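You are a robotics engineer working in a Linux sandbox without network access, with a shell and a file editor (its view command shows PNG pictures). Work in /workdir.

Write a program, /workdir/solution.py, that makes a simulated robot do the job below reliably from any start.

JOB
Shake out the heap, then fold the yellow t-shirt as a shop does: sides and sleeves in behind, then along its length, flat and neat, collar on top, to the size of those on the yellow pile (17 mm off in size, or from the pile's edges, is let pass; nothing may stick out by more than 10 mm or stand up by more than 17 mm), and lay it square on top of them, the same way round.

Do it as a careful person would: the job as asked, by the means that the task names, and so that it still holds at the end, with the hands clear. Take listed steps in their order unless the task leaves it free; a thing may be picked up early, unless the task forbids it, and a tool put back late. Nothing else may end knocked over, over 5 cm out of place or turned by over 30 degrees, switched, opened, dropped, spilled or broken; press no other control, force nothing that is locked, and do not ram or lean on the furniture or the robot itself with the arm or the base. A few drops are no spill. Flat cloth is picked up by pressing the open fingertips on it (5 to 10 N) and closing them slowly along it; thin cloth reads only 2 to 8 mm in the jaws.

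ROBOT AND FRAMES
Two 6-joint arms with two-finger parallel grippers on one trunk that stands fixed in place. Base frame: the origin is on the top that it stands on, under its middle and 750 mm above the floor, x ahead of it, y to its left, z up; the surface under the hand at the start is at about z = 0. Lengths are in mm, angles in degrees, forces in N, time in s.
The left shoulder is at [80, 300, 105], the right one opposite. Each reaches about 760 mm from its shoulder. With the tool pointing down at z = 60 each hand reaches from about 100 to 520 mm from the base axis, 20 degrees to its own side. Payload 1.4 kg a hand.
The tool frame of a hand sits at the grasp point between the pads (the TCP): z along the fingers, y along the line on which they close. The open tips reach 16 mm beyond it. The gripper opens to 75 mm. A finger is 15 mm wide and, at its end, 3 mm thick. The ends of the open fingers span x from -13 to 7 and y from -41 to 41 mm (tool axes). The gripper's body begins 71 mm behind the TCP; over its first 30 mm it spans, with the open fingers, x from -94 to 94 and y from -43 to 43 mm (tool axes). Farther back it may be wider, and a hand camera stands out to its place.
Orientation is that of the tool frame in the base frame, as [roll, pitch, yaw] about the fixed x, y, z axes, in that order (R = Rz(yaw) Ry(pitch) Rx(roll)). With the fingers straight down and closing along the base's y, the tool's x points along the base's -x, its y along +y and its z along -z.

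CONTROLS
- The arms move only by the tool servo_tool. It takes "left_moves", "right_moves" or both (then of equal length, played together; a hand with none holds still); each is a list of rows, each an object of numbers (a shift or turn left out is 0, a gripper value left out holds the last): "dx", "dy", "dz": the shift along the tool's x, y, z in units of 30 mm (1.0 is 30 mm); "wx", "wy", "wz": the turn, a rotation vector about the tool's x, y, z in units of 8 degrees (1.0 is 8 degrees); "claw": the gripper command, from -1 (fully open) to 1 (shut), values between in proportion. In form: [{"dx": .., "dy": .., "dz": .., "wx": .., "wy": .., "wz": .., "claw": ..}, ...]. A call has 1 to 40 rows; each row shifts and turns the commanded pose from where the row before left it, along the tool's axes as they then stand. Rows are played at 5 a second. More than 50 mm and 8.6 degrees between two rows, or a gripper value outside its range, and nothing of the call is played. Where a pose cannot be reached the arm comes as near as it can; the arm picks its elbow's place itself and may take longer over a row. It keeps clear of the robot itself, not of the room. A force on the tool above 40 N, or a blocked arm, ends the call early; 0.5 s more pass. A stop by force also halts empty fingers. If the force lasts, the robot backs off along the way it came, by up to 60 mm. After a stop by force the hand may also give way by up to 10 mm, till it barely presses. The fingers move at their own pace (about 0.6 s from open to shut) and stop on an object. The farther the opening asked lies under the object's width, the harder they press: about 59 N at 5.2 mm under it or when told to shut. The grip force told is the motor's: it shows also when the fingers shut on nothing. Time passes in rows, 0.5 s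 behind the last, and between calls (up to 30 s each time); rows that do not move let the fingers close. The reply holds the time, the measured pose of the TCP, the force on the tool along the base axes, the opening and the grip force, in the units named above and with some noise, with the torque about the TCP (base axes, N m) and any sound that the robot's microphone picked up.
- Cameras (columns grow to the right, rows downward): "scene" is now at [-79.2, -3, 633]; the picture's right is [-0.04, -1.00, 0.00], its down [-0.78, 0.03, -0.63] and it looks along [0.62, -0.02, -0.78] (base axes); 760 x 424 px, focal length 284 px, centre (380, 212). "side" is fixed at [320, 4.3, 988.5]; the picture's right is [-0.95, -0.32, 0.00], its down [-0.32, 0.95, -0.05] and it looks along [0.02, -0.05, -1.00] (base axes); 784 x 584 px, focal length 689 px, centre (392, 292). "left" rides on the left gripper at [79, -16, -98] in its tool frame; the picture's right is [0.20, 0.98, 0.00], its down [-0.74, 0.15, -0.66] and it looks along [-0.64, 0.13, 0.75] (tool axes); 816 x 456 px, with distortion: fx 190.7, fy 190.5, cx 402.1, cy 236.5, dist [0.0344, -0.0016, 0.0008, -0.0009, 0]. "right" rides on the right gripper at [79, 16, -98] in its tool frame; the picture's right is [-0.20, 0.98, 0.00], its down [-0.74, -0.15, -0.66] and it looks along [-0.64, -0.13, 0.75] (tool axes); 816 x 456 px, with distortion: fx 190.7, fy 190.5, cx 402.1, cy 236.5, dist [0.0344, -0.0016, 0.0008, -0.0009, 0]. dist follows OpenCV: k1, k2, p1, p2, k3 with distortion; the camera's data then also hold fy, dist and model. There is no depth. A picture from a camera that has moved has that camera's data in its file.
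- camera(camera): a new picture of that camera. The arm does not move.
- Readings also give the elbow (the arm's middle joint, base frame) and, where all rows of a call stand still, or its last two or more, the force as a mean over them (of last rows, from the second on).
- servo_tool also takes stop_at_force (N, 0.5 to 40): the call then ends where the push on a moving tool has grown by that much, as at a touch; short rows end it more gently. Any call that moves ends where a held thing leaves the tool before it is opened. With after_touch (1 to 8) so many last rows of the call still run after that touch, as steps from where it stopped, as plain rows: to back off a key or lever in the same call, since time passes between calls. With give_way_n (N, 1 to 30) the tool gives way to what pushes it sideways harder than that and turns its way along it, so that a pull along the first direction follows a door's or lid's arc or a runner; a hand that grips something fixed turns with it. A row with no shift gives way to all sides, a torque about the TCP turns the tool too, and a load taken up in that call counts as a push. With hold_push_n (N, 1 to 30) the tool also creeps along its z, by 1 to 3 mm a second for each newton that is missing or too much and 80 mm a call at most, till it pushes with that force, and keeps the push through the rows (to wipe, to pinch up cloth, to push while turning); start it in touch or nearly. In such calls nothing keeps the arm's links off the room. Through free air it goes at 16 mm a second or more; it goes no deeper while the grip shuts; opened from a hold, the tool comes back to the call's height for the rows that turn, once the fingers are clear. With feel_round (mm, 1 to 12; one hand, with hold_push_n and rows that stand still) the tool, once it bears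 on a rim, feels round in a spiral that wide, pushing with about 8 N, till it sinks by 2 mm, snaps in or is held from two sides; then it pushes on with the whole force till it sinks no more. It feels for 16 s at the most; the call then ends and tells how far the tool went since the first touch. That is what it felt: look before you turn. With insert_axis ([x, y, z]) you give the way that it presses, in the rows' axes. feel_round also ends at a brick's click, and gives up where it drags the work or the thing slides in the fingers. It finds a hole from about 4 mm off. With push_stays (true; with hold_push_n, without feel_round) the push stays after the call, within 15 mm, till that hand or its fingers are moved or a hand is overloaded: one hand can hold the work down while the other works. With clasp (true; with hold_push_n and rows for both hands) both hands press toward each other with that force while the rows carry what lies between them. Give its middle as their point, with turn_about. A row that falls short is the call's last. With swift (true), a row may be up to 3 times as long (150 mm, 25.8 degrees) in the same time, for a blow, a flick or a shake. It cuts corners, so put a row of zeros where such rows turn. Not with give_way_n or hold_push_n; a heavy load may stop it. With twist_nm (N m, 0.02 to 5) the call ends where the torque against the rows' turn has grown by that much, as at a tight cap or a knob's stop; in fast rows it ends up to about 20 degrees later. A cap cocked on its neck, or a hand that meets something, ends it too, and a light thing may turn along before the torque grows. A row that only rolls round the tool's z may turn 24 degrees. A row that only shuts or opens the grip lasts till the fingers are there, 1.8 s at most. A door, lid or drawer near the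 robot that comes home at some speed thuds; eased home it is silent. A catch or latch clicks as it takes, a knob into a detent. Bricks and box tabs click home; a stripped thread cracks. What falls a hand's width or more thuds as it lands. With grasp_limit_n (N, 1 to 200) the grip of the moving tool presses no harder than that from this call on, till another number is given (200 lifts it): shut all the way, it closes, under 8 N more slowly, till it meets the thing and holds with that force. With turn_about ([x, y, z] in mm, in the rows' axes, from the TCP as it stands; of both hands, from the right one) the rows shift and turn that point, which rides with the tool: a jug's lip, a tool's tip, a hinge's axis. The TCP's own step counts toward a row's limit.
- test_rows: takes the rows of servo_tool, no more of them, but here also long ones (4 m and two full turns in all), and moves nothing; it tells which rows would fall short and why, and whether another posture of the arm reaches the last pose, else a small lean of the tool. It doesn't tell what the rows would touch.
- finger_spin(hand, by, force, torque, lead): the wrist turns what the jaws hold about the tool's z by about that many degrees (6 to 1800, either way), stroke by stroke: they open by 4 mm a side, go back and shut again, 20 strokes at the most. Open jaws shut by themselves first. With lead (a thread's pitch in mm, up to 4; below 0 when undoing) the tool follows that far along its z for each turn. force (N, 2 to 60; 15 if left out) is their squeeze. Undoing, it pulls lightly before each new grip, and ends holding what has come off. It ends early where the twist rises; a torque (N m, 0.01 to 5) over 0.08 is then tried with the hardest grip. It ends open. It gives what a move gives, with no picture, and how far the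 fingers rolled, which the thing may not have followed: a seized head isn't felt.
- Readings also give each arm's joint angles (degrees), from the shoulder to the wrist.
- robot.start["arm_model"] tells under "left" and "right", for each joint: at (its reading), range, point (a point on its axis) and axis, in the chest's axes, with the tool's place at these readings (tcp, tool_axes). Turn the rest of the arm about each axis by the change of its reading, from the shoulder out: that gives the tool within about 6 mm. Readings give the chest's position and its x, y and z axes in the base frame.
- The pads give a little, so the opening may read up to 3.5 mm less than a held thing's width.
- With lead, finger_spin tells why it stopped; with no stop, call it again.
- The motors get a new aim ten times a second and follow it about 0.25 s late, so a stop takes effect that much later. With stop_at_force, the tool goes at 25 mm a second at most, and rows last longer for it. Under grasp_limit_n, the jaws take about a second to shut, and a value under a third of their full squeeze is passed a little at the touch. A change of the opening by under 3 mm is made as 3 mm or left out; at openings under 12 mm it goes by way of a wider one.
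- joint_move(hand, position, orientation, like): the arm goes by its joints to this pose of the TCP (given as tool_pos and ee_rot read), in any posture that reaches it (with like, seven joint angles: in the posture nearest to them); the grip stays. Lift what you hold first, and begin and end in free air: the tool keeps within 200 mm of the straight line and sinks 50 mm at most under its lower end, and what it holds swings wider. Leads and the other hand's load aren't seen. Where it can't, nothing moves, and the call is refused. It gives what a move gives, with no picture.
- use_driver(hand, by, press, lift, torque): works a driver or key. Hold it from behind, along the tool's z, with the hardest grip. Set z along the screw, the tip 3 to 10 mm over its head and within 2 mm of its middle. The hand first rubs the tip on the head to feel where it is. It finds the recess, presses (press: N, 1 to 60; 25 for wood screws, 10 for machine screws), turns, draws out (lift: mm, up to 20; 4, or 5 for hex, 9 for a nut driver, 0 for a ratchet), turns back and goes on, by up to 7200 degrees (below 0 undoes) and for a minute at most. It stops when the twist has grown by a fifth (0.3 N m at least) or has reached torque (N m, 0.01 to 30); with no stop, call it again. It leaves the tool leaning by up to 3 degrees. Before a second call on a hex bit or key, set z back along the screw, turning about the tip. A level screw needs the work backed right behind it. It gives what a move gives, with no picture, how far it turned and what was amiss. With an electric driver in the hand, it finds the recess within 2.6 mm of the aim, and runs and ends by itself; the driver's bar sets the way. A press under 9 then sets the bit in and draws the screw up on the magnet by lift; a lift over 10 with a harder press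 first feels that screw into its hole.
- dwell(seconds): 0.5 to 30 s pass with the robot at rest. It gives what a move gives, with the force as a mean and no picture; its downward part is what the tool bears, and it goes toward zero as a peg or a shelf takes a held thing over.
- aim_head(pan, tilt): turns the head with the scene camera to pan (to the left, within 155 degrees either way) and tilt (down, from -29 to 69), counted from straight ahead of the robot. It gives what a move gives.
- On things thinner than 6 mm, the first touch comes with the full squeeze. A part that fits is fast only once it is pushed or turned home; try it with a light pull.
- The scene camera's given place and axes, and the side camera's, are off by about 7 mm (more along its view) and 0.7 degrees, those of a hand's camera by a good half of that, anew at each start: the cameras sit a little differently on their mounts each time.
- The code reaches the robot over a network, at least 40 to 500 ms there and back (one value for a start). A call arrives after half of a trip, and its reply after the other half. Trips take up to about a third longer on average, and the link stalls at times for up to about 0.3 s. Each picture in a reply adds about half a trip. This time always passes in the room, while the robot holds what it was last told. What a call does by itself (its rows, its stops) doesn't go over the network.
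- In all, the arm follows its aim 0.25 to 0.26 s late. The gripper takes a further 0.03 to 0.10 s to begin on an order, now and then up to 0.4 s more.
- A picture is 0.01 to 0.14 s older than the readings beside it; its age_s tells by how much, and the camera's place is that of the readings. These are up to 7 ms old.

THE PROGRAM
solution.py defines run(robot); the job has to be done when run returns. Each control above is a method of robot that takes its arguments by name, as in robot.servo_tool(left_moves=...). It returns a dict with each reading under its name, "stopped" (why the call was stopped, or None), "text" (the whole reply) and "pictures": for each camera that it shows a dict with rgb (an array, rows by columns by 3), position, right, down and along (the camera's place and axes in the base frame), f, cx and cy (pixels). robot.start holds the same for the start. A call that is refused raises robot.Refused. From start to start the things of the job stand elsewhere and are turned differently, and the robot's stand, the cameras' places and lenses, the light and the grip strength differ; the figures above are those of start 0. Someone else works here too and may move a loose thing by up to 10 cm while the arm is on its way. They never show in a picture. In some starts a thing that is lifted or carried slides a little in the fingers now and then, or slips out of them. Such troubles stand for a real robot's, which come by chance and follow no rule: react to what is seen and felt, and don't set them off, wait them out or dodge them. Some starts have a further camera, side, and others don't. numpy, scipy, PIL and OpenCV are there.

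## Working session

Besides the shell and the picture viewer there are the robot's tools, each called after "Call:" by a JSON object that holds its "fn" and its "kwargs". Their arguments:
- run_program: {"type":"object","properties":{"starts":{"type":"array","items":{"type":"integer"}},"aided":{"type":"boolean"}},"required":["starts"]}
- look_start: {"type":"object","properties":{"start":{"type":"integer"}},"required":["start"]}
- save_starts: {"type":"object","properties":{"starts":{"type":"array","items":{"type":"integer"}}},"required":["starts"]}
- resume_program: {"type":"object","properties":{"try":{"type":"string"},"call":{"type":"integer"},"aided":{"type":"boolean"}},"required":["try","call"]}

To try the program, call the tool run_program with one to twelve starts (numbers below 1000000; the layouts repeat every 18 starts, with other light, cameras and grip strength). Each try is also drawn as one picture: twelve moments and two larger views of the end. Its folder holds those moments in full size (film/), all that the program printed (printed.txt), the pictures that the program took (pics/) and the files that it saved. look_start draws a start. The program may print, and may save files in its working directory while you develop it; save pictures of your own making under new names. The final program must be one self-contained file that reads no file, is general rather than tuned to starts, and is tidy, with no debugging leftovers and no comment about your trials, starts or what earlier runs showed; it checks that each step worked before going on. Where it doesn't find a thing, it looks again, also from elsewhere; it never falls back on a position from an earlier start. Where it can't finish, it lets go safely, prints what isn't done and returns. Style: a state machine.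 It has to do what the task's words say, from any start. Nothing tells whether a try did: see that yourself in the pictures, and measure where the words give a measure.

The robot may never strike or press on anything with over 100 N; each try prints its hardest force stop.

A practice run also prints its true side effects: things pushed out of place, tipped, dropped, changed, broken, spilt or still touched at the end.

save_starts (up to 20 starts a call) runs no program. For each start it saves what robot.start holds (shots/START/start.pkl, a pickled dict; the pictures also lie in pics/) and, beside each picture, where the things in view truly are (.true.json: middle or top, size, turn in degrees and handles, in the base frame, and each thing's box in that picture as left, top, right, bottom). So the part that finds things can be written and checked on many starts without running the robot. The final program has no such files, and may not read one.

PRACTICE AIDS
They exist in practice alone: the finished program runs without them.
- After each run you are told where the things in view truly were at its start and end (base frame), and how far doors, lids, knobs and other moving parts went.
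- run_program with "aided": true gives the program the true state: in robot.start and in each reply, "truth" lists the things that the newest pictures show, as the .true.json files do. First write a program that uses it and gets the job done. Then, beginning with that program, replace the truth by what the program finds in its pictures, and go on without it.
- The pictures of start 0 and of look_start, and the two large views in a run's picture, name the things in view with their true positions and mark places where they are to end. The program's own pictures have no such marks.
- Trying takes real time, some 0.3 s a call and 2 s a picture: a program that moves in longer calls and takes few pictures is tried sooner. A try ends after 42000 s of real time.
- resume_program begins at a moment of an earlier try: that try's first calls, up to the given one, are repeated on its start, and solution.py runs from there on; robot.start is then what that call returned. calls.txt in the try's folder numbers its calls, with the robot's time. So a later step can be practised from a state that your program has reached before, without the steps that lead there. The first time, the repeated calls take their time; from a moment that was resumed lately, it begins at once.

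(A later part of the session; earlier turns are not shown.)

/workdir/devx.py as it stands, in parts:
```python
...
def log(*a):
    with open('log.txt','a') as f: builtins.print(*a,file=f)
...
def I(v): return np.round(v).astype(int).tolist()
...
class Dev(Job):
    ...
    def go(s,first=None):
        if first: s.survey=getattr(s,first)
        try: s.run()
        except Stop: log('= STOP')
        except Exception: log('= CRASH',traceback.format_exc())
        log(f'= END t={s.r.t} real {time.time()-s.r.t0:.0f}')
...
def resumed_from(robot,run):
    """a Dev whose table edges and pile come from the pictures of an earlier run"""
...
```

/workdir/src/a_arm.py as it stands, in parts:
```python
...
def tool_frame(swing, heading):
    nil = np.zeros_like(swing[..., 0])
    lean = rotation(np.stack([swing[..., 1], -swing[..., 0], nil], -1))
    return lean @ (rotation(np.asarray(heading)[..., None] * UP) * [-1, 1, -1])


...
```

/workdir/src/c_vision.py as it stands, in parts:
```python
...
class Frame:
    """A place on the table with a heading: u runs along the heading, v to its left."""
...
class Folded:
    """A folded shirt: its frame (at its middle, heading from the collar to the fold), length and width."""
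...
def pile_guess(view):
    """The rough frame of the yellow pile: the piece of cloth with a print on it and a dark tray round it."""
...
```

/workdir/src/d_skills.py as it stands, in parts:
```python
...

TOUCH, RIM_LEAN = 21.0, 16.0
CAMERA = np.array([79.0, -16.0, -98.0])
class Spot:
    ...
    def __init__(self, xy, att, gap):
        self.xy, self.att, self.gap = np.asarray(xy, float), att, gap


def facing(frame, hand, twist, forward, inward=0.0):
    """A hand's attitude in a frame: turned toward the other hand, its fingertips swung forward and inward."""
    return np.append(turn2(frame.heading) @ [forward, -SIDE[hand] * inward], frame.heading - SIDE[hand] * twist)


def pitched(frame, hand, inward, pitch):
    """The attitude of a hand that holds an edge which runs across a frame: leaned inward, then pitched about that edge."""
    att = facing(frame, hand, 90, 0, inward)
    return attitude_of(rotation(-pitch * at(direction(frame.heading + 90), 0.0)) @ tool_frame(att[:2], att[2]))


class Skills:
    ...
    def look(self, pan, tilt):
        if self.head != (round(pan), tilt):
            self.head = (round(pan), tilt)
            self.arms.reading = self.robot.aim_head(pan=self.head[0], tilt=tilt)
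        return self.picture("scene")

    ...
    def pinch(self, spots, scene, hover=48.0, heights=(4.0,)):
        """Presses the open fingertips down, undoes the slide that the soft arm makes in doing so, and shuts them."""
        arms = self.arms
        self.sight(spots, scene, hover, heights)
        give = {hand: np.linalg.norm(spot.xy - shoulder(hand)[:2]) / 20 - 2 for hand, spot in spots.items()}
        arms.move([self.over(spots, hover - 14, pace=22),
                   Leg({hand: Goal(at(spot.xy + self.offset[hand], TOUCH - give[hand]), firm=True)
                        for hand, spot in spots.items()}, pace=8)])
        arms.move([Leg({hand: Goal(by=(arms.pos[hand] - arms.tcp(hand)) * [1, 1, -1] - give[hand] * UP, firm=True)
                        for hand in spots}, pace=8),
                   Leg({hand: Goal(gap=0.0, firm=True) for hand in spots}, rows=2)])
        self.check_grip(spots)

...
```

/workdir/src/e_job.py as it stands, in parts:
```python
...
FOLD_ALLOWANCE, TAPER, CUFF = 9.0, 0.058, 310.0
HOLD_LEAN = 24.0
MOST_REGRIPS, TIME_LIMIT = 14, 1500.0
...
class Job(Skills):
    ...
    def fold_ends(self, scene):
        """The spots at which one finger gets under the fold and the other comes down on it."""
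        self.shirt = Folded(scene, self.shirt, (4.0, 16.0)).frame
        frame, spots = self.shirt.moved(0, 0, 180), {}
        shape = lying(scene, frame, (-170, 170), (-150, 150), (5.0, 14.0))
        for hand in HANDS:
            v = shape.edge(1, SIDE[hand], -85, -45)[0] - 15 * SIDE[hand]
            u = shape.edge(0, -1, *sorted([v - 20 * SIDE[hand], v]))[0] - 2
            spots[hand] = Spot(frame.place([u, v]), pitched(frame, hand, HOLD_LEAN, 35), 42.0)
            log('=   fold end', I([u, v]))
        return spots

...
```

```bash
cd /workdir && cat /tmp/r3.py; cat dry2.py; cat sidev.py; cat ends.py; cat pics.py; cat sheet.py
```

```text
exec(open('/workdir/dry2.py').read().split("if __name__")[0])
for hx,hy,off in ((140,12,(3,-20)),(150,0,(0,0)),(145,-10,(-12,10))):
    j=job(); j.side=lambda:None; j.peek=lambda *a:None; j.pile=Frame((385,-242),1); j.pile_size=np.array([227,187.]); j.shirt=Frame((hx,hy),1)
    j.offset={h:np.array(off,float) for h in HANDS}; j.strip=D(shape=D(edge=lambda a,s,*k:[92*s]))
    def take(f,**k):
        sp={h:Spot(j.shirt.place([5,SIDE[h]*67]),facing(j.shirt,h,97,7,30),36.) for h in HANDS}; j.pinch(sp,None); return sp
    j.take=take; j.shoulder_corner=lambda h,f:np.array([335,92*SIDE[h]])
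    mv=j.arms.move
    def move(legs,**k): mv(legs,**k); notes.append(str([I(j.arms.att[h]) for h in HANDS]).replace(' ',''))
    j.arms.move=move
    show('len',j,j.fold_length)
    j.shirt=Frame((380,5),181); fr=j.shirt.moved(0,0,180)
    j.take=lambda f,**k:j.pinch({h:Spot(fr.place([-108,SIDE[h]*71]),pitched(fr,h,HOLD_LEAN,35),42.) for h in HANDS},None,62.)
    show('stack',j,j.stack)
j=job(); j.arms.gap=dict(left=0.,right=0.); j.arms.move([j.along_hem(420,146,490,82)]); j.half_span=146; show('spread',j,j.spread)
import sys,os; sys.path.insert(0,'/workdir')
from fake import Fake
os.makedirs('/tmp/f_start0',exist_ok=True); os.chdir('/tmp/f_start0'); open('log.txt','w')
exec(open('/workdir/devx.py').read())
plan=Arms.plan; notes=[]
def plan2(s,legs,start=None):
    out=plan(s,legs,start)
    if out[2]>0.45:
        o=f'STRAIN {out[2]:.2f}'
        for h,t in out[0].items():
            fr=tool_frame(t[:,3:5],t[:,5]); sl,B=solve_arm(h,t[:,:3],fr); st=s.strain(h,t[:,:3],fr); k=st.argmax()
            if st[k]>0.4: o+=f' [{h} {k}/{len(t)} {I(t[k,:6])} slack {sl[k]:.0f} body {body_gap(h,B)[k]:.0f}]'
        notes.append(o)
    return out
Arms.plan=plan2
class D:
    def __init__(s,**k): s.__dict__.update(k)
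    def tip(s,*a): return s.t
    def extent(s,a): return s.t[1],0
def job():
    r=Fake((396,297,113),(398,-297,119),40); j=Job(r); j.pile=Frame((310,-395)); j.pile_size=np.array([224,186.])
    j.edges=[(direction(a),o) for a,o in ((0,555),(90,425),(180,200),(-90,900))]; j.arms.walls=j.edges[1:3]
    j.match=lambda *a:None; j.look_at_shirt=lambda *a:None; j.arms.move([j.rest()]); return j
def show(name,j,f):
    t=j.arms.reading['t']
    try: f()
    except Trouble as e: notes.append('TROUBLE '+str(e))
    print(name,f"{j.arms.reading['t']-t:.1f}s",*notes); notes.clear()
def tip_take(j,dx=0,dy=0):
    def take(f):
        h=OTHER[j.holder]; side=SIDE[j.holder]
        j.pinch(j.spots(j.work,{h:(282+dx,side*(14+dy),side*51)},42.),None)
    return take
if __name__=='__main__':
  for L in (200,260,320,420,520):
    for v in (0,):
        j=job(); j.holder='left'; j.holds_end=True; j.arms.move([Leg({'left':Goal(np.array([300,50,30.]),attitude(-40),0.)},free=True)])
        j.look_at_hanging=lambda h:D(t=(v,550-L)); j.take=tip_take(j,20,30); show(f'hang {L} {v}',j,j.hang)
        if L>220:
            j.tauten=lambda *a:j.arms.move([j.abreast(400,230,490)]) or 230; show('  stretch',j,j.stretch); show('  trade',j,j.trade); show('  stretch',j,j.stretch)
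  for half,tilt,dep in ((240,0,215),(225,4,260),(150,0,420),(165,30,390),(165,-30,330),(220,0,340),(220,20,400),(190,-24,300)):
    j=job(); j.arms.move([j.abreast(400,half,490)]); j.half_span=half; j.drape=D(tilt=tilt); j.look_at_hanging=lambda h:D(tilt=0,middle=-2*tilt,depth=dep)
    show(f'lay {half} {tilt} {dep}',j,j.lay_lower_edge)
  j=job(); j.arms.gap=dict(left=0.,right=0.); j.arms.move([j.along_hem(420,146,490,82)]); j.half_span=146; show('turn',j,j.turn_over)
  for fr in (Frame((303,-30),78),Frame((285,-30),90),Frame((303,-30),65),Frame((285,0),0),Frame((285,30),20),Frame((115,0),0)):
    j=job(); sp=j.spots(fr,{h:(0,SIDE[h]*142,-90*SIDE[h]) for h in HANDS},34.)
    j.take=lambda f:j.pinch(sp,None); j.half_span=142; j.look_at_hanging=lambda h:D(depths=lambda:[0],print_depth=lambda:None)
    show(f'take {I(fr.origin)} {fr.heading} {[I(s.att) for s in sp.values()]}',j,j.take_hem)
    j.holder='left'; j.look_at_hanging=lambda h:D(t=(0,100)); j.take=tip_take(j); show('  trade',j,j.trade)
"""sidev.py RUNDIR [camera] : top views of all side pictures"""
import sys; from pics import *
d='runs/'+sys.argv[1]; ims=[];lab=[]
first=int(sys.argv[2]) if len(sys.argv)>2 else 0
for st,vis,cam,f,l in [e for e in listing(d) if e[2]=='side'][first:]:
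    m=re.search(r'n(\[.*?\]) open \S+ top (\S+)',l); n=eval(m[1])
    if st in('stack','check_stack','restack','return_tray'): im=top(load(f),(200,560),(n[1]-180,n[1]+180),55,0.9)
    elif st=='check_folded': im=top(load(f),(200,560),(-180,180),12,0.9)
    else: im=top(load(f),(80,620),(-270,270),8,1.35)
    ims.append(np.clip(im*1.25,0,255).astype(np.uint8)); lab.append(f'{st} {l.split()[0]} top {m[2]}')
montage(ims,min(4,len(ims)),400,'v/a.png',lab)
"""ends.py DIR... : top view and oblique view of the stacked shirt"""
import sys; from pics import *
ims=[];lab=[]
for a in sys.argv[1:]:
  for d in sorted(glob.glob('runs/'+a+'*')):
    L=[e for e in listing(d) if e[0]=='check_stack']
    s=[e for e in L if e[2]=='side']; c=[e for e in L if e[2]=='scene']
    if not c: continue
    e=(s or c)[-1]
    m=re.search(r'n(\[.*?\]) open \S+ top (\S+)',e[4]); n=eval(m[1]) if m else [0,-240]
    ims.append(np.clip(top(load(e[3]),(220,540),(n[1]-160,n[1]+160),60,0.8)*1.25,0,255).astype(np.uint8)); lab.append(f'{d[5:]} top {m and m[2]}')
    g=[e for e in L if e[2]=='left']
    if g:
        ims.append(np.clip(load(g[-1][3])['rgb'][20:260,280:520,::-1]*1.2,0,255).astype(np.uint8)); lab.append('')
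montage(ims,min(4,len(ims)),400,'v/a.png',lab)
"""pictures of a run by state: usage pics.py RUN STATE CAMERA which(last/first/all) [starts] [max]"""
import sys,glob,re,cv2,numpy as np
from montage import montage
from vis import load,top
def listing(d):
    """(state, visit, camera, file, log line) for every picture"""
    txt=open(d+'/log.txt').read()
    files={c:sorted(glob.glob(d+f'/pics/*_{c}.png')) for c in ('scene','side','left','right')}
    files={c:f[max(len(f)-txt.count('] camera '+c),0):] for c,f in files.items()}
    out=[]; state=None; visit=0
    for l in open(d+'/log.txt'):
        m=re.match(r'= (\w+) t=',l)
        if m: state=m[1]; visit+=1
        m=re.search(r'\] camera (\w+)',l)
        if m and files[m[1]]: out.append((state,visit,m[1],files[m[1]].pop(0),l))
    return out
def dirs(run): return sorted(glob.glob(f'runs/{run}_*'),key=lambda s:int(s.split('start')[-1].split('_')[0]))
"""sheet.py RUN what [starts] : what = hang (stretch/take_hem outlines) | state name (top views before pinches)"""
import sys; sys.path.insert(0,'/workdir')
exec(open('/workdir/devx.py').read())
from pics import *
def events(run,starts=None):
    for d in dirs(run):
        n=int(d.split('start')[-1].split('_')[0])
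        if starts and n not in starts: continue
        lines=open(d+'/log.txt').read().split('\n')
        for st,vis,cam,f,l in listing(d):
            i=lines.index(l.rstrip('\n'))
            P={}
            for q in range(i):
                for h,m in re.findall(r'\| ([lr])\d+ (\[[-\d,]+\])',lines[q]): P[h]=np.array(eval(m),float)
            m=re.search(r'(\[\[.*\]\]) n(\[.*?\])',l); C=np.array(eval(m[1])+[eval(m[2])],float) if m else None
            yield dict(n=n,st=st,vis=vis,cam=cam,f=f,P=P,C=C,after=lines[i+1:i+9],i=i,lines=lines)
def who(p,C):
    if C is None: return '?'
    dd=np.linalg.norm(C-p,axis=1); return ('K','k','C','c','N')[dd.argmin()]+(str(int(dd.min())) if dd.min()>30 else '')
def dots(im,C,fn):
    if C is None: return
    for c,t in zip(C,'KkCcN'):
        x,y=fn(c); cv2.putText(im,t,(int(x)-5,int(y)+5),0,0.6,(255,255,0) if t in 'Kk' else (255,0,255) if t in 'Cc' else (255,255,255),2)
if __name__=='__main__':
    run,what=sys.argv[1:3]; starts=[int(x) for x in sys.argv[3].split(',')] if len(sys.argv)>3 and sys.argv[3] else None
    cols=int(sys.argv[4]) if len(sys.argv)>4 else 6
    ims=[];lab=[]
    for e in events(run,starts):
        if e['cam']!='scene': continue
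        hang='hang area' in e['after'][0]
        if what=='hang' and hang and e['st'] not in ('hang','trade') and len(e['P'])==2:
            v=View(load(e['f'])); mid=(e['P']['l']+e['P']['r'])/2
            g=raster((-mid[2]-20,-mid[2]+480),(-280,280),2.0); pts=np.stack([np.full(g.shape[:2],mid[0]),-g[...,1],-g[...,0]],-1)
            im=np.clip(1.4*np.stack([v.sample(v.picture['rgb'][...,k],pts) for k in (2,1,0)],-1),0,255).astype(np.uint8)
            dots(im,e['C'],lambda c:((280-c[1])/2,(mid[2]+20-c[2])/2))
            ims.append(im); lab.append(f"{e['n']} {e['st'][:4]}{e['vis']} {who(e['P']['l'],e['C'])}-{who(e['P']['r'],e['C'])} h{(e['P']['l'][1]-e['P']['r'][1])/2:.0f}")
        elif what!='hang' and e['st'] in what.replace('hang1','hang').split(',') and not hang:
            if ims and lab[-1].startswith(f"{e['n']} {e['st'][:4]}{e['vis']} "): continue
            txt='\n'.join(e['after']); txt=txt.split('camera scene')[0]
            ms=[eval(m) for m in re.findall(r'match \w+ (\[[-\d, ]+\])',txt)]; off=re.findall(r'offset (\[[-\d, ]+\])',txt)
            im=np.clip(top(load(e['f']),(80,620),(-300,300),4,2.0,marks=ms)*1.2,0,255).astype(np.uint8)
            dots(im,e['C'],lambda c:((300-c[1])/2,(620-c[0])/2))
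            ims.append(im); lab.append(f"{e['n']} {e['st'][:4]}{e['vis']} "+''.join(off).replace(' ',''))
    if os.path.exists('v/a.png'): os.remove('v/a.png')
    montage(ims[:cols*6],cols,1500//cols,'v/a.png',lab); print(len(ims))
```

```bash
cd /workdir && python - <<'E'
import re
p='src/d_skills.py'; s=open(p).read()
s=s.replace('''        self.xy, self.att, self.gap = np.asarray(xy, float), att, gap

''','''        self.xy, self.att, self.gap = np.asarray(xy, float), att, gap

    def touch(self):
        """The height of the TCP at which the lower fingertip meets cloth that lies on the table."""
        x, y, z = tool_frame(self.att[:2], self.att[2])[2]
        return CLOTH + 7 * abs(x) + (self.gap / 2 + 3) * abs(y) - TIP * z

''',1)
s=s.replace("TOUCH, RIM_LEAN = 21.0, 16.0","CLOTH, RIM_LEAN = 4.0, 16.0")
s=s.replace("TOUCH - give[hand]), firm=True)","spot.touch() - give[hand]), firm=True)")
open(p,'w').write(s)
p='src/e_job.py'; s=open(p).read()
s=s.replace("pitched(frame, hand, HOLD_LEAN, 35), 42.0)","pitched(frame, hand, HOLD_LEAN, SCOOP), 42.0)")
s=s.replace("HOLD_LEAN = 24.0","HOLD_LEAN, SCOOP = 24.0, 28.0")
open(p,'w').write(s)
E
grep -n TOUCH src/*.py
cat > solution.py <<'E'
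exec(open('/workdir/devx.py').read())
@guarded
def run(robot):
    j=resumed_from(robot,'046_start139'); j.limit=420; j.max_troubles=1; j.stop_at='return_tray'
    j.pile_size=np.array([227,188.]); j.half_span=145
    j.shirt=Frame((355,17),183); j.pile=Frame((366,-220),0)
    v=j.look(-26,54); f=Folded(v,pile_guess(v),(PILE_TOP-6,RIM_TOP)); j.pile=f.frame; log('pile',I(j.pile.origin),j.pile.heading,f.length,f.width)
    j.pile_offset=dict(left=np.array([15,-20.]),right=np.array([16,-12.])); j.offset=dict(left=np.array([14,-14.]),right=np.array([9,0.]))
    j.go('stack')
E
cat runs/053_start139/calls.txt | sed -n '108,118p' | cut -c1-150
```

```text
108 191.1 s camera
109 192.1 s servo_tool
110 193.2 s aim_head
111 193.3 s camera
112 196.9 s servo_tool
113 197.1 s camera
114 197.3 s camera
115 201.0 s servo_tool
116 202.4 s aim_head
117 202.6 s camera
118 206.3 s servo_tool
```

Call:
{"fn": "resume_program", "kwargs": {"try": "053_start139", "call": 115, "aided": true}}

```text
start 139: the program ran to its end; ended at 250 s after 34 calls; force stops 0; side effects: rs tray was pushed out of place; picture: runs/054_start139/film.png
truly, at the start (base frame, mm): yellow t-shirt middle [319.0, -73.0, 33.0], its own corners (two of the hem, then the upper outer ends) [[336.0, -55.0, 1.0], [323.0, -105.0, 2.0], [345.0, -160.0, 1.0], [274.0, -20.0, 1.0]], the middle of its top edge [319.0, -99.0, 69.0], 18% lying open; folded yellow t-shirt middle [309.0, -438.0, 35.0], turned 102.0 degrees; folded yellow t-shirt middle [305.0, -438.0, 14.0], turned 100.0 degrees; stock tray middle [308.0, -435.0, 11.0], turned 101.0 degrees
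truly, at the end (base frame, mm): yellow t-shirt middle [411.0, -242.0, 60.0], its own corners (two of the hem, then the upper outer ends) [[344.0, -296.0, 52.0], [317.0, -190.0, 60.0], [340.0, -252.0, 65.0], [369.0, -290.0, 67.0]], the middle of its top edge [291.0, -239.0, 47.0], 29% lying open; folded yellow t-shirt middle [378.0, -233.0, 35.0], turned 90.0 degrees; folded yellow t-shirt middle [377.0, -227.0, 14.0], turned 88.0 degrees; stock tray middle [378.0, -229.0, 11.0], turned 89.0 degrees
```

```bash
cd /workdir; cut -c1-250 runs/054_start139/log.txt | head -50; python sidev.py 054_start139
```

```text
edges [(-1, 544.1640509859649), (89, 432.3174967559065), (179, 186.63271592232954), (-91, 895.2251271719219)] pile [303, -421] 10 [217.5 182.2]
 #1 [2s t=202.7] aim_head  
 #2 [3s t=] camera scene  [[447,0,4],[458,39,10],[398,-9,10],[391,-37,9]] n[463,11,2] open 0.26 top 45.0
pile [370, -223] 1.6269683507403156 218.25 176.4375
= stack t=202.7 #2
 #3 [4s t=204.3] aim_head  
 #4 [5s t=] camera scene  [[447,0,4],[458,39,10],[398,-9,10],[391,-37,9]] n[463,11,2] open 0.26 top 45.0
=   fold end [-107, 74]
=   fold end [-105, -74]
 #5 [9s t=209.4]    | l16 [257,71,64] e[-1,-1,2] a[28,-24,-93] F[1,-1,0] g42.6/0 | r16 [264,-63,61] e[0,0,-1] a[25,26,99] F[0,-2,-1] g42.3/0
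 #6 [10s t=] camera left 
    match left [245, 85] offset [14, -12]
 #7 [11s t=] camera right 
    match right [255, -62] offset [10, 0]
 #8 [20s t=211.7]    | l6 [258,72,36] e[-1,-1,18] a[28,-24,-93] F[-8,3,18] g42.3/0 | r6 [266,-62,27] e[1,0,10] a[25,26,99] F[-5,-4,14] g42.3/0
 #9 [79s t=218.5]    | l3 [263,69,34] e[3,-6,9] a[28,-24,-93] F[0,0,2] g6.1/23 | r3 [272,-56,24] e[7,6,10] a[25,26,99] F[-2,-1,3] g7.0/35
 #10 [81s t=] camera side  [[443,-4,5],[455,42,10],[398,-9,10],[391,-37,9]] n[463,10,2] open 0.26 top 38.0
 #11 [83s t=] camera scene  [[443,-4,5],[455,42,10],[398,-9,10],[391,-37,9]] n[463,10,2] open 0.26 top 38.0
 #12 [85s t=] camera left 
 #13 [87s t=] camera right 
=   across [79, -77]
 #14 [121s t=222.2]    | l11 [373,80,283] e[-2,-3,-2] a[43,-24,-97] F[2,-1,1] g5.2/55 | r11 [378,-59,282] e[-2,0,-3] a[45,32,111] F[-1,-1,-1] g6.7/34
 #15 [123s t=] camera side  [[408,-50,101],[397,45,82],[383,-20,127],[394,-48,141]] n[371,-4,67] open 0.09 top 284.0
 #16 [126s t=] camera scene  [[415,-50,101],[404,45,83],[387,-20,126],[398,-48,141]] n[378,-4,66] open 0.09 top 284.0
 #17 [128s t=] camera left 
 #18 [131s t=] camera right 
 #19 [165s t=226.2]    | l12 [258,-173,287] e[-1,-5,2] a[55,-27,-102] F[0,7,-5] g5.2/55 | r12 [264,-314,284] e[0,2,-1] a[51,30,89] F[1,1,2] g6.4/33
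 #20 [167s t=] camera side  [[300,-301,107],[302,-209,88],[278,-268,127],[285,-298,146]] n[265,-259,73] open 0.09 top 295.0
 #21 [218s t=230.3]    | l15 [465,-169,89] e[-1,-7,7] a[22,-35,-91] F[5,-9,2] g4.9/55 | r15 [472,-307,85] e[0,3,3] a[6,25,94] F[-1,1,1] g6.4/32
 #22 [220s t=] camera side  [[344,-296,53],[317,-190,61],[340,-252,66],[370,-289,68]] n[290,-239,47] open 0.26 top 95.0
 #23 [224s t=] camera scene  [[344,-296,53],[317,-190,61],[340,-252,66],[370,-289,68]] n[290,-239,47] open 0.26 top 95.0
 #24 [227s t=] camera left 
 #25 [231s t=] camera right 
 #26 [259s t=235.4]    | l19 [272,320,400] e[2,0,0] a[62,6,5] F[0,-2,-2] g22.3/0 | r19 [271,-319,398] e[1,1,-2] a[62,-6,-5] F[1,-1,-2] g22.0/0
= check_stack t=235.4 #26
 #27 [260s t=] camera side  [[344,-296,52],[317,-190,60],[340,-252,65],[369,-290,67]] n[291,-239,47] open 0.29 top 80.0
 #28 [261s t=237.0] aim_head  
 #29 [261s t=] camera scene  [[344,-296,52],[317,-190,60],[340,-252,65],[369,-290,67]] n[291,-239,47] open 0.29 top 80.0
 #30 [263s t=240.3]    | r12 [409,-278,283] e[-2,-1,0] a[30,14,-88] F[2,-1,2] g19.1/0
 #31 [264s t=] camera right 
 #32 [267s t=246.2]    | l25 [312,-95,129] e[0,-2,3] a[33,-56,-59] F[0,0,1] g19.4/0 | r25 [270,-320,398] e[0,0,-2] a[62,-6,-5] F[0,0,0] g19.1/0
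 #33 [268s t=] camera left 
 #34 [270s t=249.8]    | l13 [270,319,400] e[0,-1,0] a[57,5,5] F[0,-1,-2] g19.4/0
= return_tray t=249.8 #34
= STOP
= END t=249.8 real 270
```

View /workdir/v/a.png

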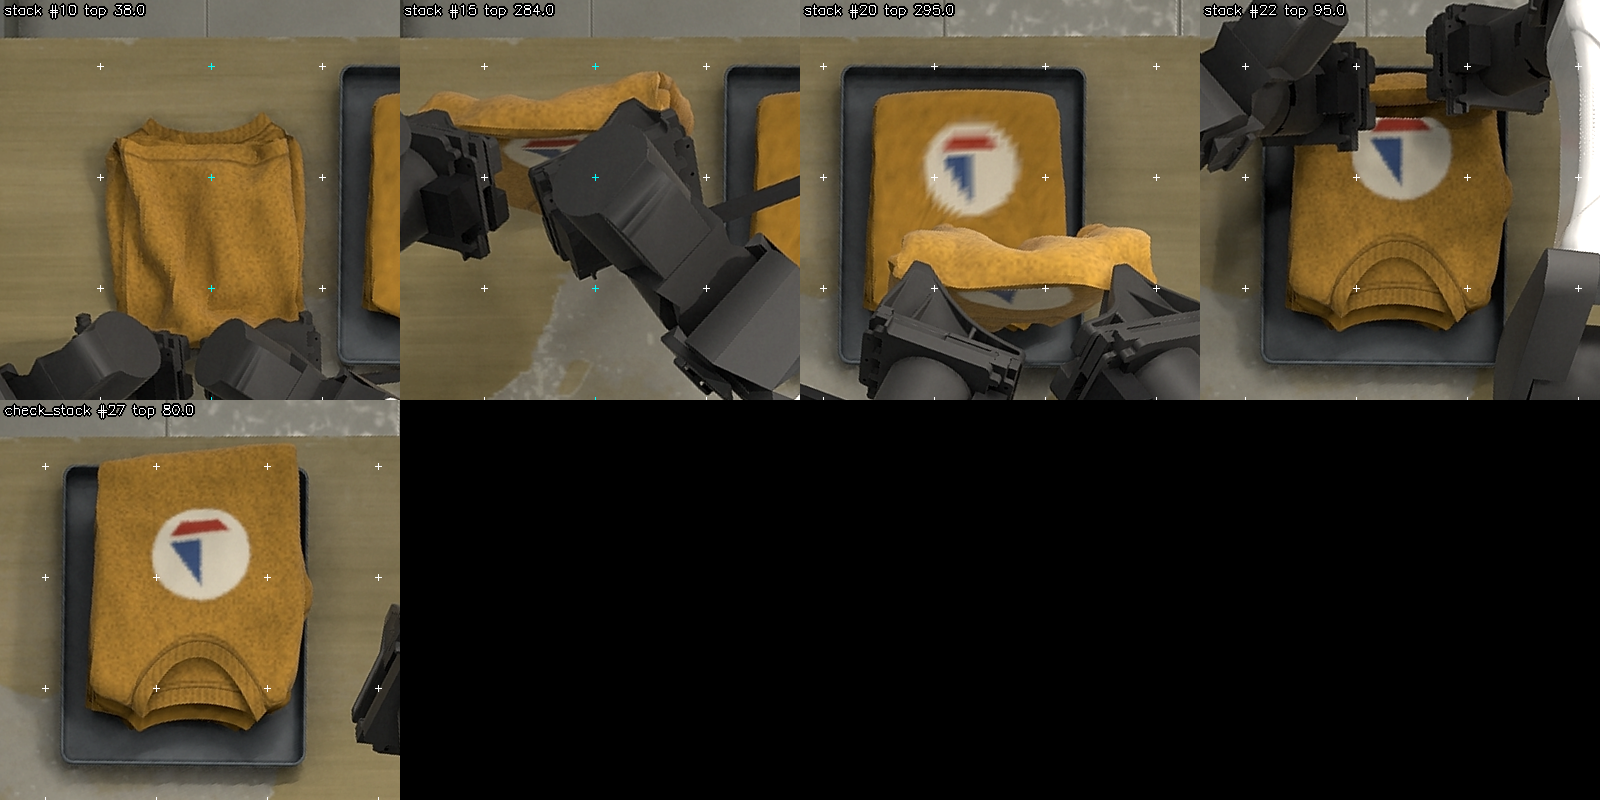

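```bash
cd /workdir && cat ov.py | head -30; python ov.py 046 | cut -c1-330
```

```text
import sys,glob,re
for d in sorted(glob.glob(f'runs/{sys.argv[1]}_start*'),key=lambda d:int(d.split('start')[-1])):
    n=d.split('start')[-1]
    if len(sys.argv)>2 and n not in sys.argv[2].split(','): continue
    o=['']
    for l in open(d+'/log.txt'):
        if not l.startswith('='): continue
        l=l[1:].strip()
        if l.startswith('hang area'):
            m=re.search(r'print (\d+).*half (\d+) tilt/dep/w/over/mid (.*)',l); t=eval(m[3])
            if o[-1].startswith(('hang','trade')): o[-1]+="(L%d)"%max(eval(re.search(r"depths (.*?])",l)[1]))
            else: o[-1]+=f'(h{m[2]} t{t[0]} d{t[1]} w{t[2]} o{t[3]}'+(' P' if int(m[1])>2000 else '')+')'
        elif l.startswith('TROUBLE'): o.append('!!'+l.split(' ',2)[2].split('|')[0].strip()[:28]+'!!')
        elif l.startswith('retry'): o.append('r:'+l.split()[2][:7])
        elif re.match(r'\w+ t=',l):
            s=l.split()[0]
            if s in ('choose_regrip','survey'): continue
            o.append(s+('@'+l.split('t=')[1].split('.')[0] if s in('grab_heap','spread','fold_side','take_hem','END','stack') else ''))
        else: o.append(l[:200])
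    print(n,' '.join(o)); print()
126  park_tray park_tray grab_heap@23 hang(L358) hang(L431) stretch(h232 t24 d194 w252 o94 P) trade(L291) stretch(h179 t-14 d245 w276 o2) lay_lower_edge(h179 t0 d246 w276 o0) take_hem@127 hem half 141(h145 t0 d402 w210 o135 P) spread@143 check_spread spread [428, 155, 184, 202, 3] [115, -8] fold_side@153 fold_side@177 fold_lengt

127  park_tray grab_heap@11 hang(L347) hang(L414) stretch(h223 t22 d206 w276 o77 P) trade(L304) stretch(h198 t-8 d267 w276 o7) lay_lower_edge(h198 t8 d303 w282 o7) take_hem@126 hem half 142(h146 t8 d394 w234 o110 P) spread@153 check_spread spread [413, 156, 210, 194, 3] [114, 9] fold_side@164 fold_side@186 fold_length check_fold

129  park_tray park_tray grab_heap@25 hang(L318) hang(L479) stretch(h238 t30 d213 w288 o68) trade(L359) stretch(h192 t0 d246 w276 o3) lay_lower_edge(h192 t0 d227 w258 o6) take_hem@127 hem half 138(h142 t10 d386 w234 o124) turn_over !!a move ended short of its go!! park_tray grab_heap@156 hang(L224) hang(L523) r:move stretch !!a 

130  park_tray park_tray grab_heap@22 hang(L238) hang(L400) stretch(h221 t-4 d249 w294 o-3) lay_lower_edge(h221 t0 d225 w270 o9) take_hem@97 hem half 137(h141 t-6 d352 w252 o77 P) trade(L410) stretch(h234 t-24 d158 w276 o39) trade(L256) stretch(h192 t12 d222 w222 o146 P) trade(L253) stretch(h220 t-36 d186 w348 o10) trade(L274) s

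131  park_tray park_tray grab_heap@23 hang(L272) hang(L538) stretch(h174 t-34 d107 w324 o62) trade(L211) stretch(h161 t-40 d277 w252 o76 P) trade(L416) stretch(h223 t-24 d116 w330 o11) trade(L229) stretch(h171 t-30 d90 w198 o177) trade(L242) stretch(h237 t-24 d125 w312 o62) trade(L258) stretch(h179 t-18 d69 w300 o45) trade STOP 

132  park_tray grab_heap@10 hang(L415) hang(L419) stretch(h217 t28 d179 w306 o18 P) trade(L253) stretch(h161 t26 d102 w276 o78) trade(L186) hang(L468) stretch(h220 t40 d188 w234 o34) trade(L242) stretch(h134 t22 d76 w282 o-6) trade(L122) hang(L484) stretch(h210 t2 d271 w294 o1) lay_lower_edge(h210 t-4 d263 w276 o6) take_hem@261 

134  park_tray grab_heap@9 hang(L234) hang(L486) stretch(h193 t-2 d285 w276 o7) lay_lower_edge(h193 t0 d250 w258 o9) take_hem@82 hem half 133(h140 t0 d321 w264 o42 P) lay_lower_edge(h140 t40 d276 w204 o52 P) take_hem@111 hem half 116 stretch(h179 t-6 d272 w204 o19) trade(L392) stretch(h222 t-40 d156 w228 o24) trade(L229) stretch

136  park_tray park_tray grab_heap@31 hang(L337) hang(L494) stretch(h199 t22 d252 w240 o91 P) trade(L344) stretch(h217 t2 d216 w276 o5) lay_lower_edge(h217 t2 d251 w300 o-4) take_hem@154 hem half 141(h145 t-4 d392 w240 o82 P) spread@178 check_spread spread [449, 161, 202, 256, 8] [116, -10] fold_side@190 r:clear r:clear r:clear 

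137  park_tray park_tray grab_heap@22 hang(L335) hang(L355) hang(L410) stretch(h222 t-40 d162 w270 o65) trade(L351) stretch(h181 t40 d309 w234 o81) trade(L491) stretch(h214 t-6 d212 w240 o30) lay_lower_edge(h214 t-2 d224 w246 o21) take_hem@166 hem half 193 stretch(h263 t18 d232 w240 o77) trade(L351) stretch(h239 t0 d238 w294 o-3

138  park_tray park_tray grab_heap@23 hang(L352) hang(L409) stretch(h221 t34 d149 w300 o13) trade(L266) stretch(h120 t-8 d289 w264 o-6) lay_lower_edge(h120 t-40 d256 w174 o72) take_hem@118 !!the hem does not lie open!! park_tray grab_heap@127 hang(L262) hang(L456) stretch(h263 t-18 d237 w282 o84) trade(L342) stretch(h231 t-4 d23

139  park_tray grab_heap@9 hang(L236) hang(L516) stretch(h221 t2 d277 w294 o4) lay_lower_edge(h221 t-4 d257 w276 o12) take_hem@78 hem half 141(h145 t-14 d378 w258 o80 P) spread@102 check_spread spread [432, 158, 220, 204, 1] [109, 12] fold_side@112 fold_side@132 fold_length r:clear r:clear r:clear !!no clear way for the arm!! fo

142  park_tray grab_heap@9 hang(L466) hang(L443) stretch(h242 t40 d173 w306 o70 P) trade(L261) stretch(h217 t-4 d195 w282 o4) trade(L296) stretch(h203 t-14 d198 w258 o101 P) trade(L258) stretch(h211 t0 d199 w282 o3) lay_lower_edge(h211 t4 d186 w276 o2) take_hem@179 hem half 139(h143 t20 d337 w246 o4 P) lay_lower_edge(h143 t-40 d
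```

```bash
cd /workdir && diff <(sed -n '/# Shaking out/,/# Folding/p' /tmp/src_bak_046/e_job.py) <(sed -n '/# Shaking out/,/# Folding/p' src/e_job.py); python sheet.py 046 hang 130,134,142,137,138 7
```

```text
28c28
<         places = {hand: (v, z) if hand == self.holder else (v - 130, max(z - 35, 50)) for hand in hands}
---
>         places = {hand: (v, z) if hand == self.holder else (v - 130, max(z - 80, 50)) for hand in hands}
79,80c79,80
<         self.turned = False
<         if drape.depth > 190 + 3.5 * abs(drape.tilt) and 225 < drape.breadth < 335 and drape.overhang < 45:
---
>         self.turned, self.spreads = False, 0
>         if drape.depth > 175 + 3.5 * abs(drape.tilt) and 225 < drape.breadth < 335 and drape.overhang < 45:
85c85,90
<         return self.trade
---
>         return self.untwist if drape.depth < 130 and self.half_span < 190 else self.trade
> 
>     def untwist(self):
>         """One hand lets go of a shirt that is wound round itself."""
>         self.arms.move([Leg({OTHER[self.holder]: Goal(gap=45.0)}, rows=3)])
>         return self.hang
89a95
>         self.shake(HANDS)
106c112
<         way_down = ((380, 30, 450, -45), (370, 90, 380, -80), (350, 110, 190, -90), (305, -20, 40, -102))
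---
>         way_down = ((380, 20, 450, -45), (365, 50, 380, -80), (345, 25, 220, -88), (315, -55, 40, -98))
109c115
<         self.hem, self.turned = self.work.moved(303, -30, 78), True
---
>         self.hem, self.turned = self.work.moved(313, -62, 80), True
141,147c147,150
<         if min(self.drape.depths()) > 335:
<             print_depth = self.drape.print_depth()
<             if print_depth is None and not self.turned:
<                 return self.turn_over
<             if print_depth is not None and print_depth > 180:
<                 return self.spread
<         return self.choose_regrip
---
>         depths, print_depth = self.drape.depths(), self.drape.print_depth()
>         if max(depths) < 320 or min(depths) < 230 or (print_depth is not None and print_depth < 180):
>             return self.choose_regrip
>         return self.turn_over if print_depth is None and not self.turned else self.spread
152,153c155,157
<         self.arms.move([self.along_hem(590, half, 460, 80), self.along_hem(590, half, 440, 78, rows=3),
<                         self.along_hem(240, half, 118, 20, 62), self.along_hem(122, half - 2, 24, 20, 48, pace=30)]
---
>         dip = [self.along_hem(u, half, z, lean) for u, z, lean in ((330, 450, 80), (450, 330, 70), (575, 215, 55))]
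>         self.arms.move(dip + [self.along_hem(590, half, 460, 80), self.along_hem(590, half, 440, 78, rows=3),
>                               self.along_hem(272, half, 118, 20, 62), self.along_hem(158, half - 2, 24, 20, 52, pace=30)]
155c159
<         self.hem = self.work.moved(115, 0)
---
>         self.hem, self.spreads = self.work.moved(152, 0), self.spreads + 1
158a163
>         """The shirt has to lie face down, open and square to the robot, with both sleeves out."""
160,168c165,173
<         sleeves = [SIDE[hand] * shirt.shape.tip((0, SIDE[hand]))[1] for hand in HANDS]
<         if shirt.shape.print_area > 1500:
<             raise Spoilt("the shirt lies face up")
<         log('=   spread', I([shirt.length, shirt.half, *sleeves, shirt.frame.heading]), I(shirt.frame.origin))
<         if shirt.half < 142 or min(sleeves) < shirt.half + 12 or abs(wrap(shirt.frame.heading - self.work.heading)) > 12:
<             self.count_regrip()
<             return self.take_hem
<         self.shirt, self.sides_open = shirt.frame, list(HANDS)
<         return self.fold_side
---
>         reach = min(SIDE[hand] * shirt.shape.tip((0, SIDE[hand]))[1] for hand in HANDS) - shirt.half
>         log('=   spread', I([shirt.length, shirt.half, *[SIDE[hand] * shirt.shape.tip((0, SIDE[hand]))[1] for hand in HANDS], shirt.frame.heading]), I(shirt.frame.origin))
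>         self.turned = shirt.shape.print_area < 1500
>         if self.turned and shirt.half > 142 and reach > 12 and abs(wrap(shirt.frame.heading - self.work.heading)) < 7:
>             self.shirt, self.sides_open = shirt.frame, list(HANDS)
>             return self.fold_side
>         if self.spreads > 2:
>             raise Spoilt("the shirt does not lie flat")
>         return self.take_hem
39
```

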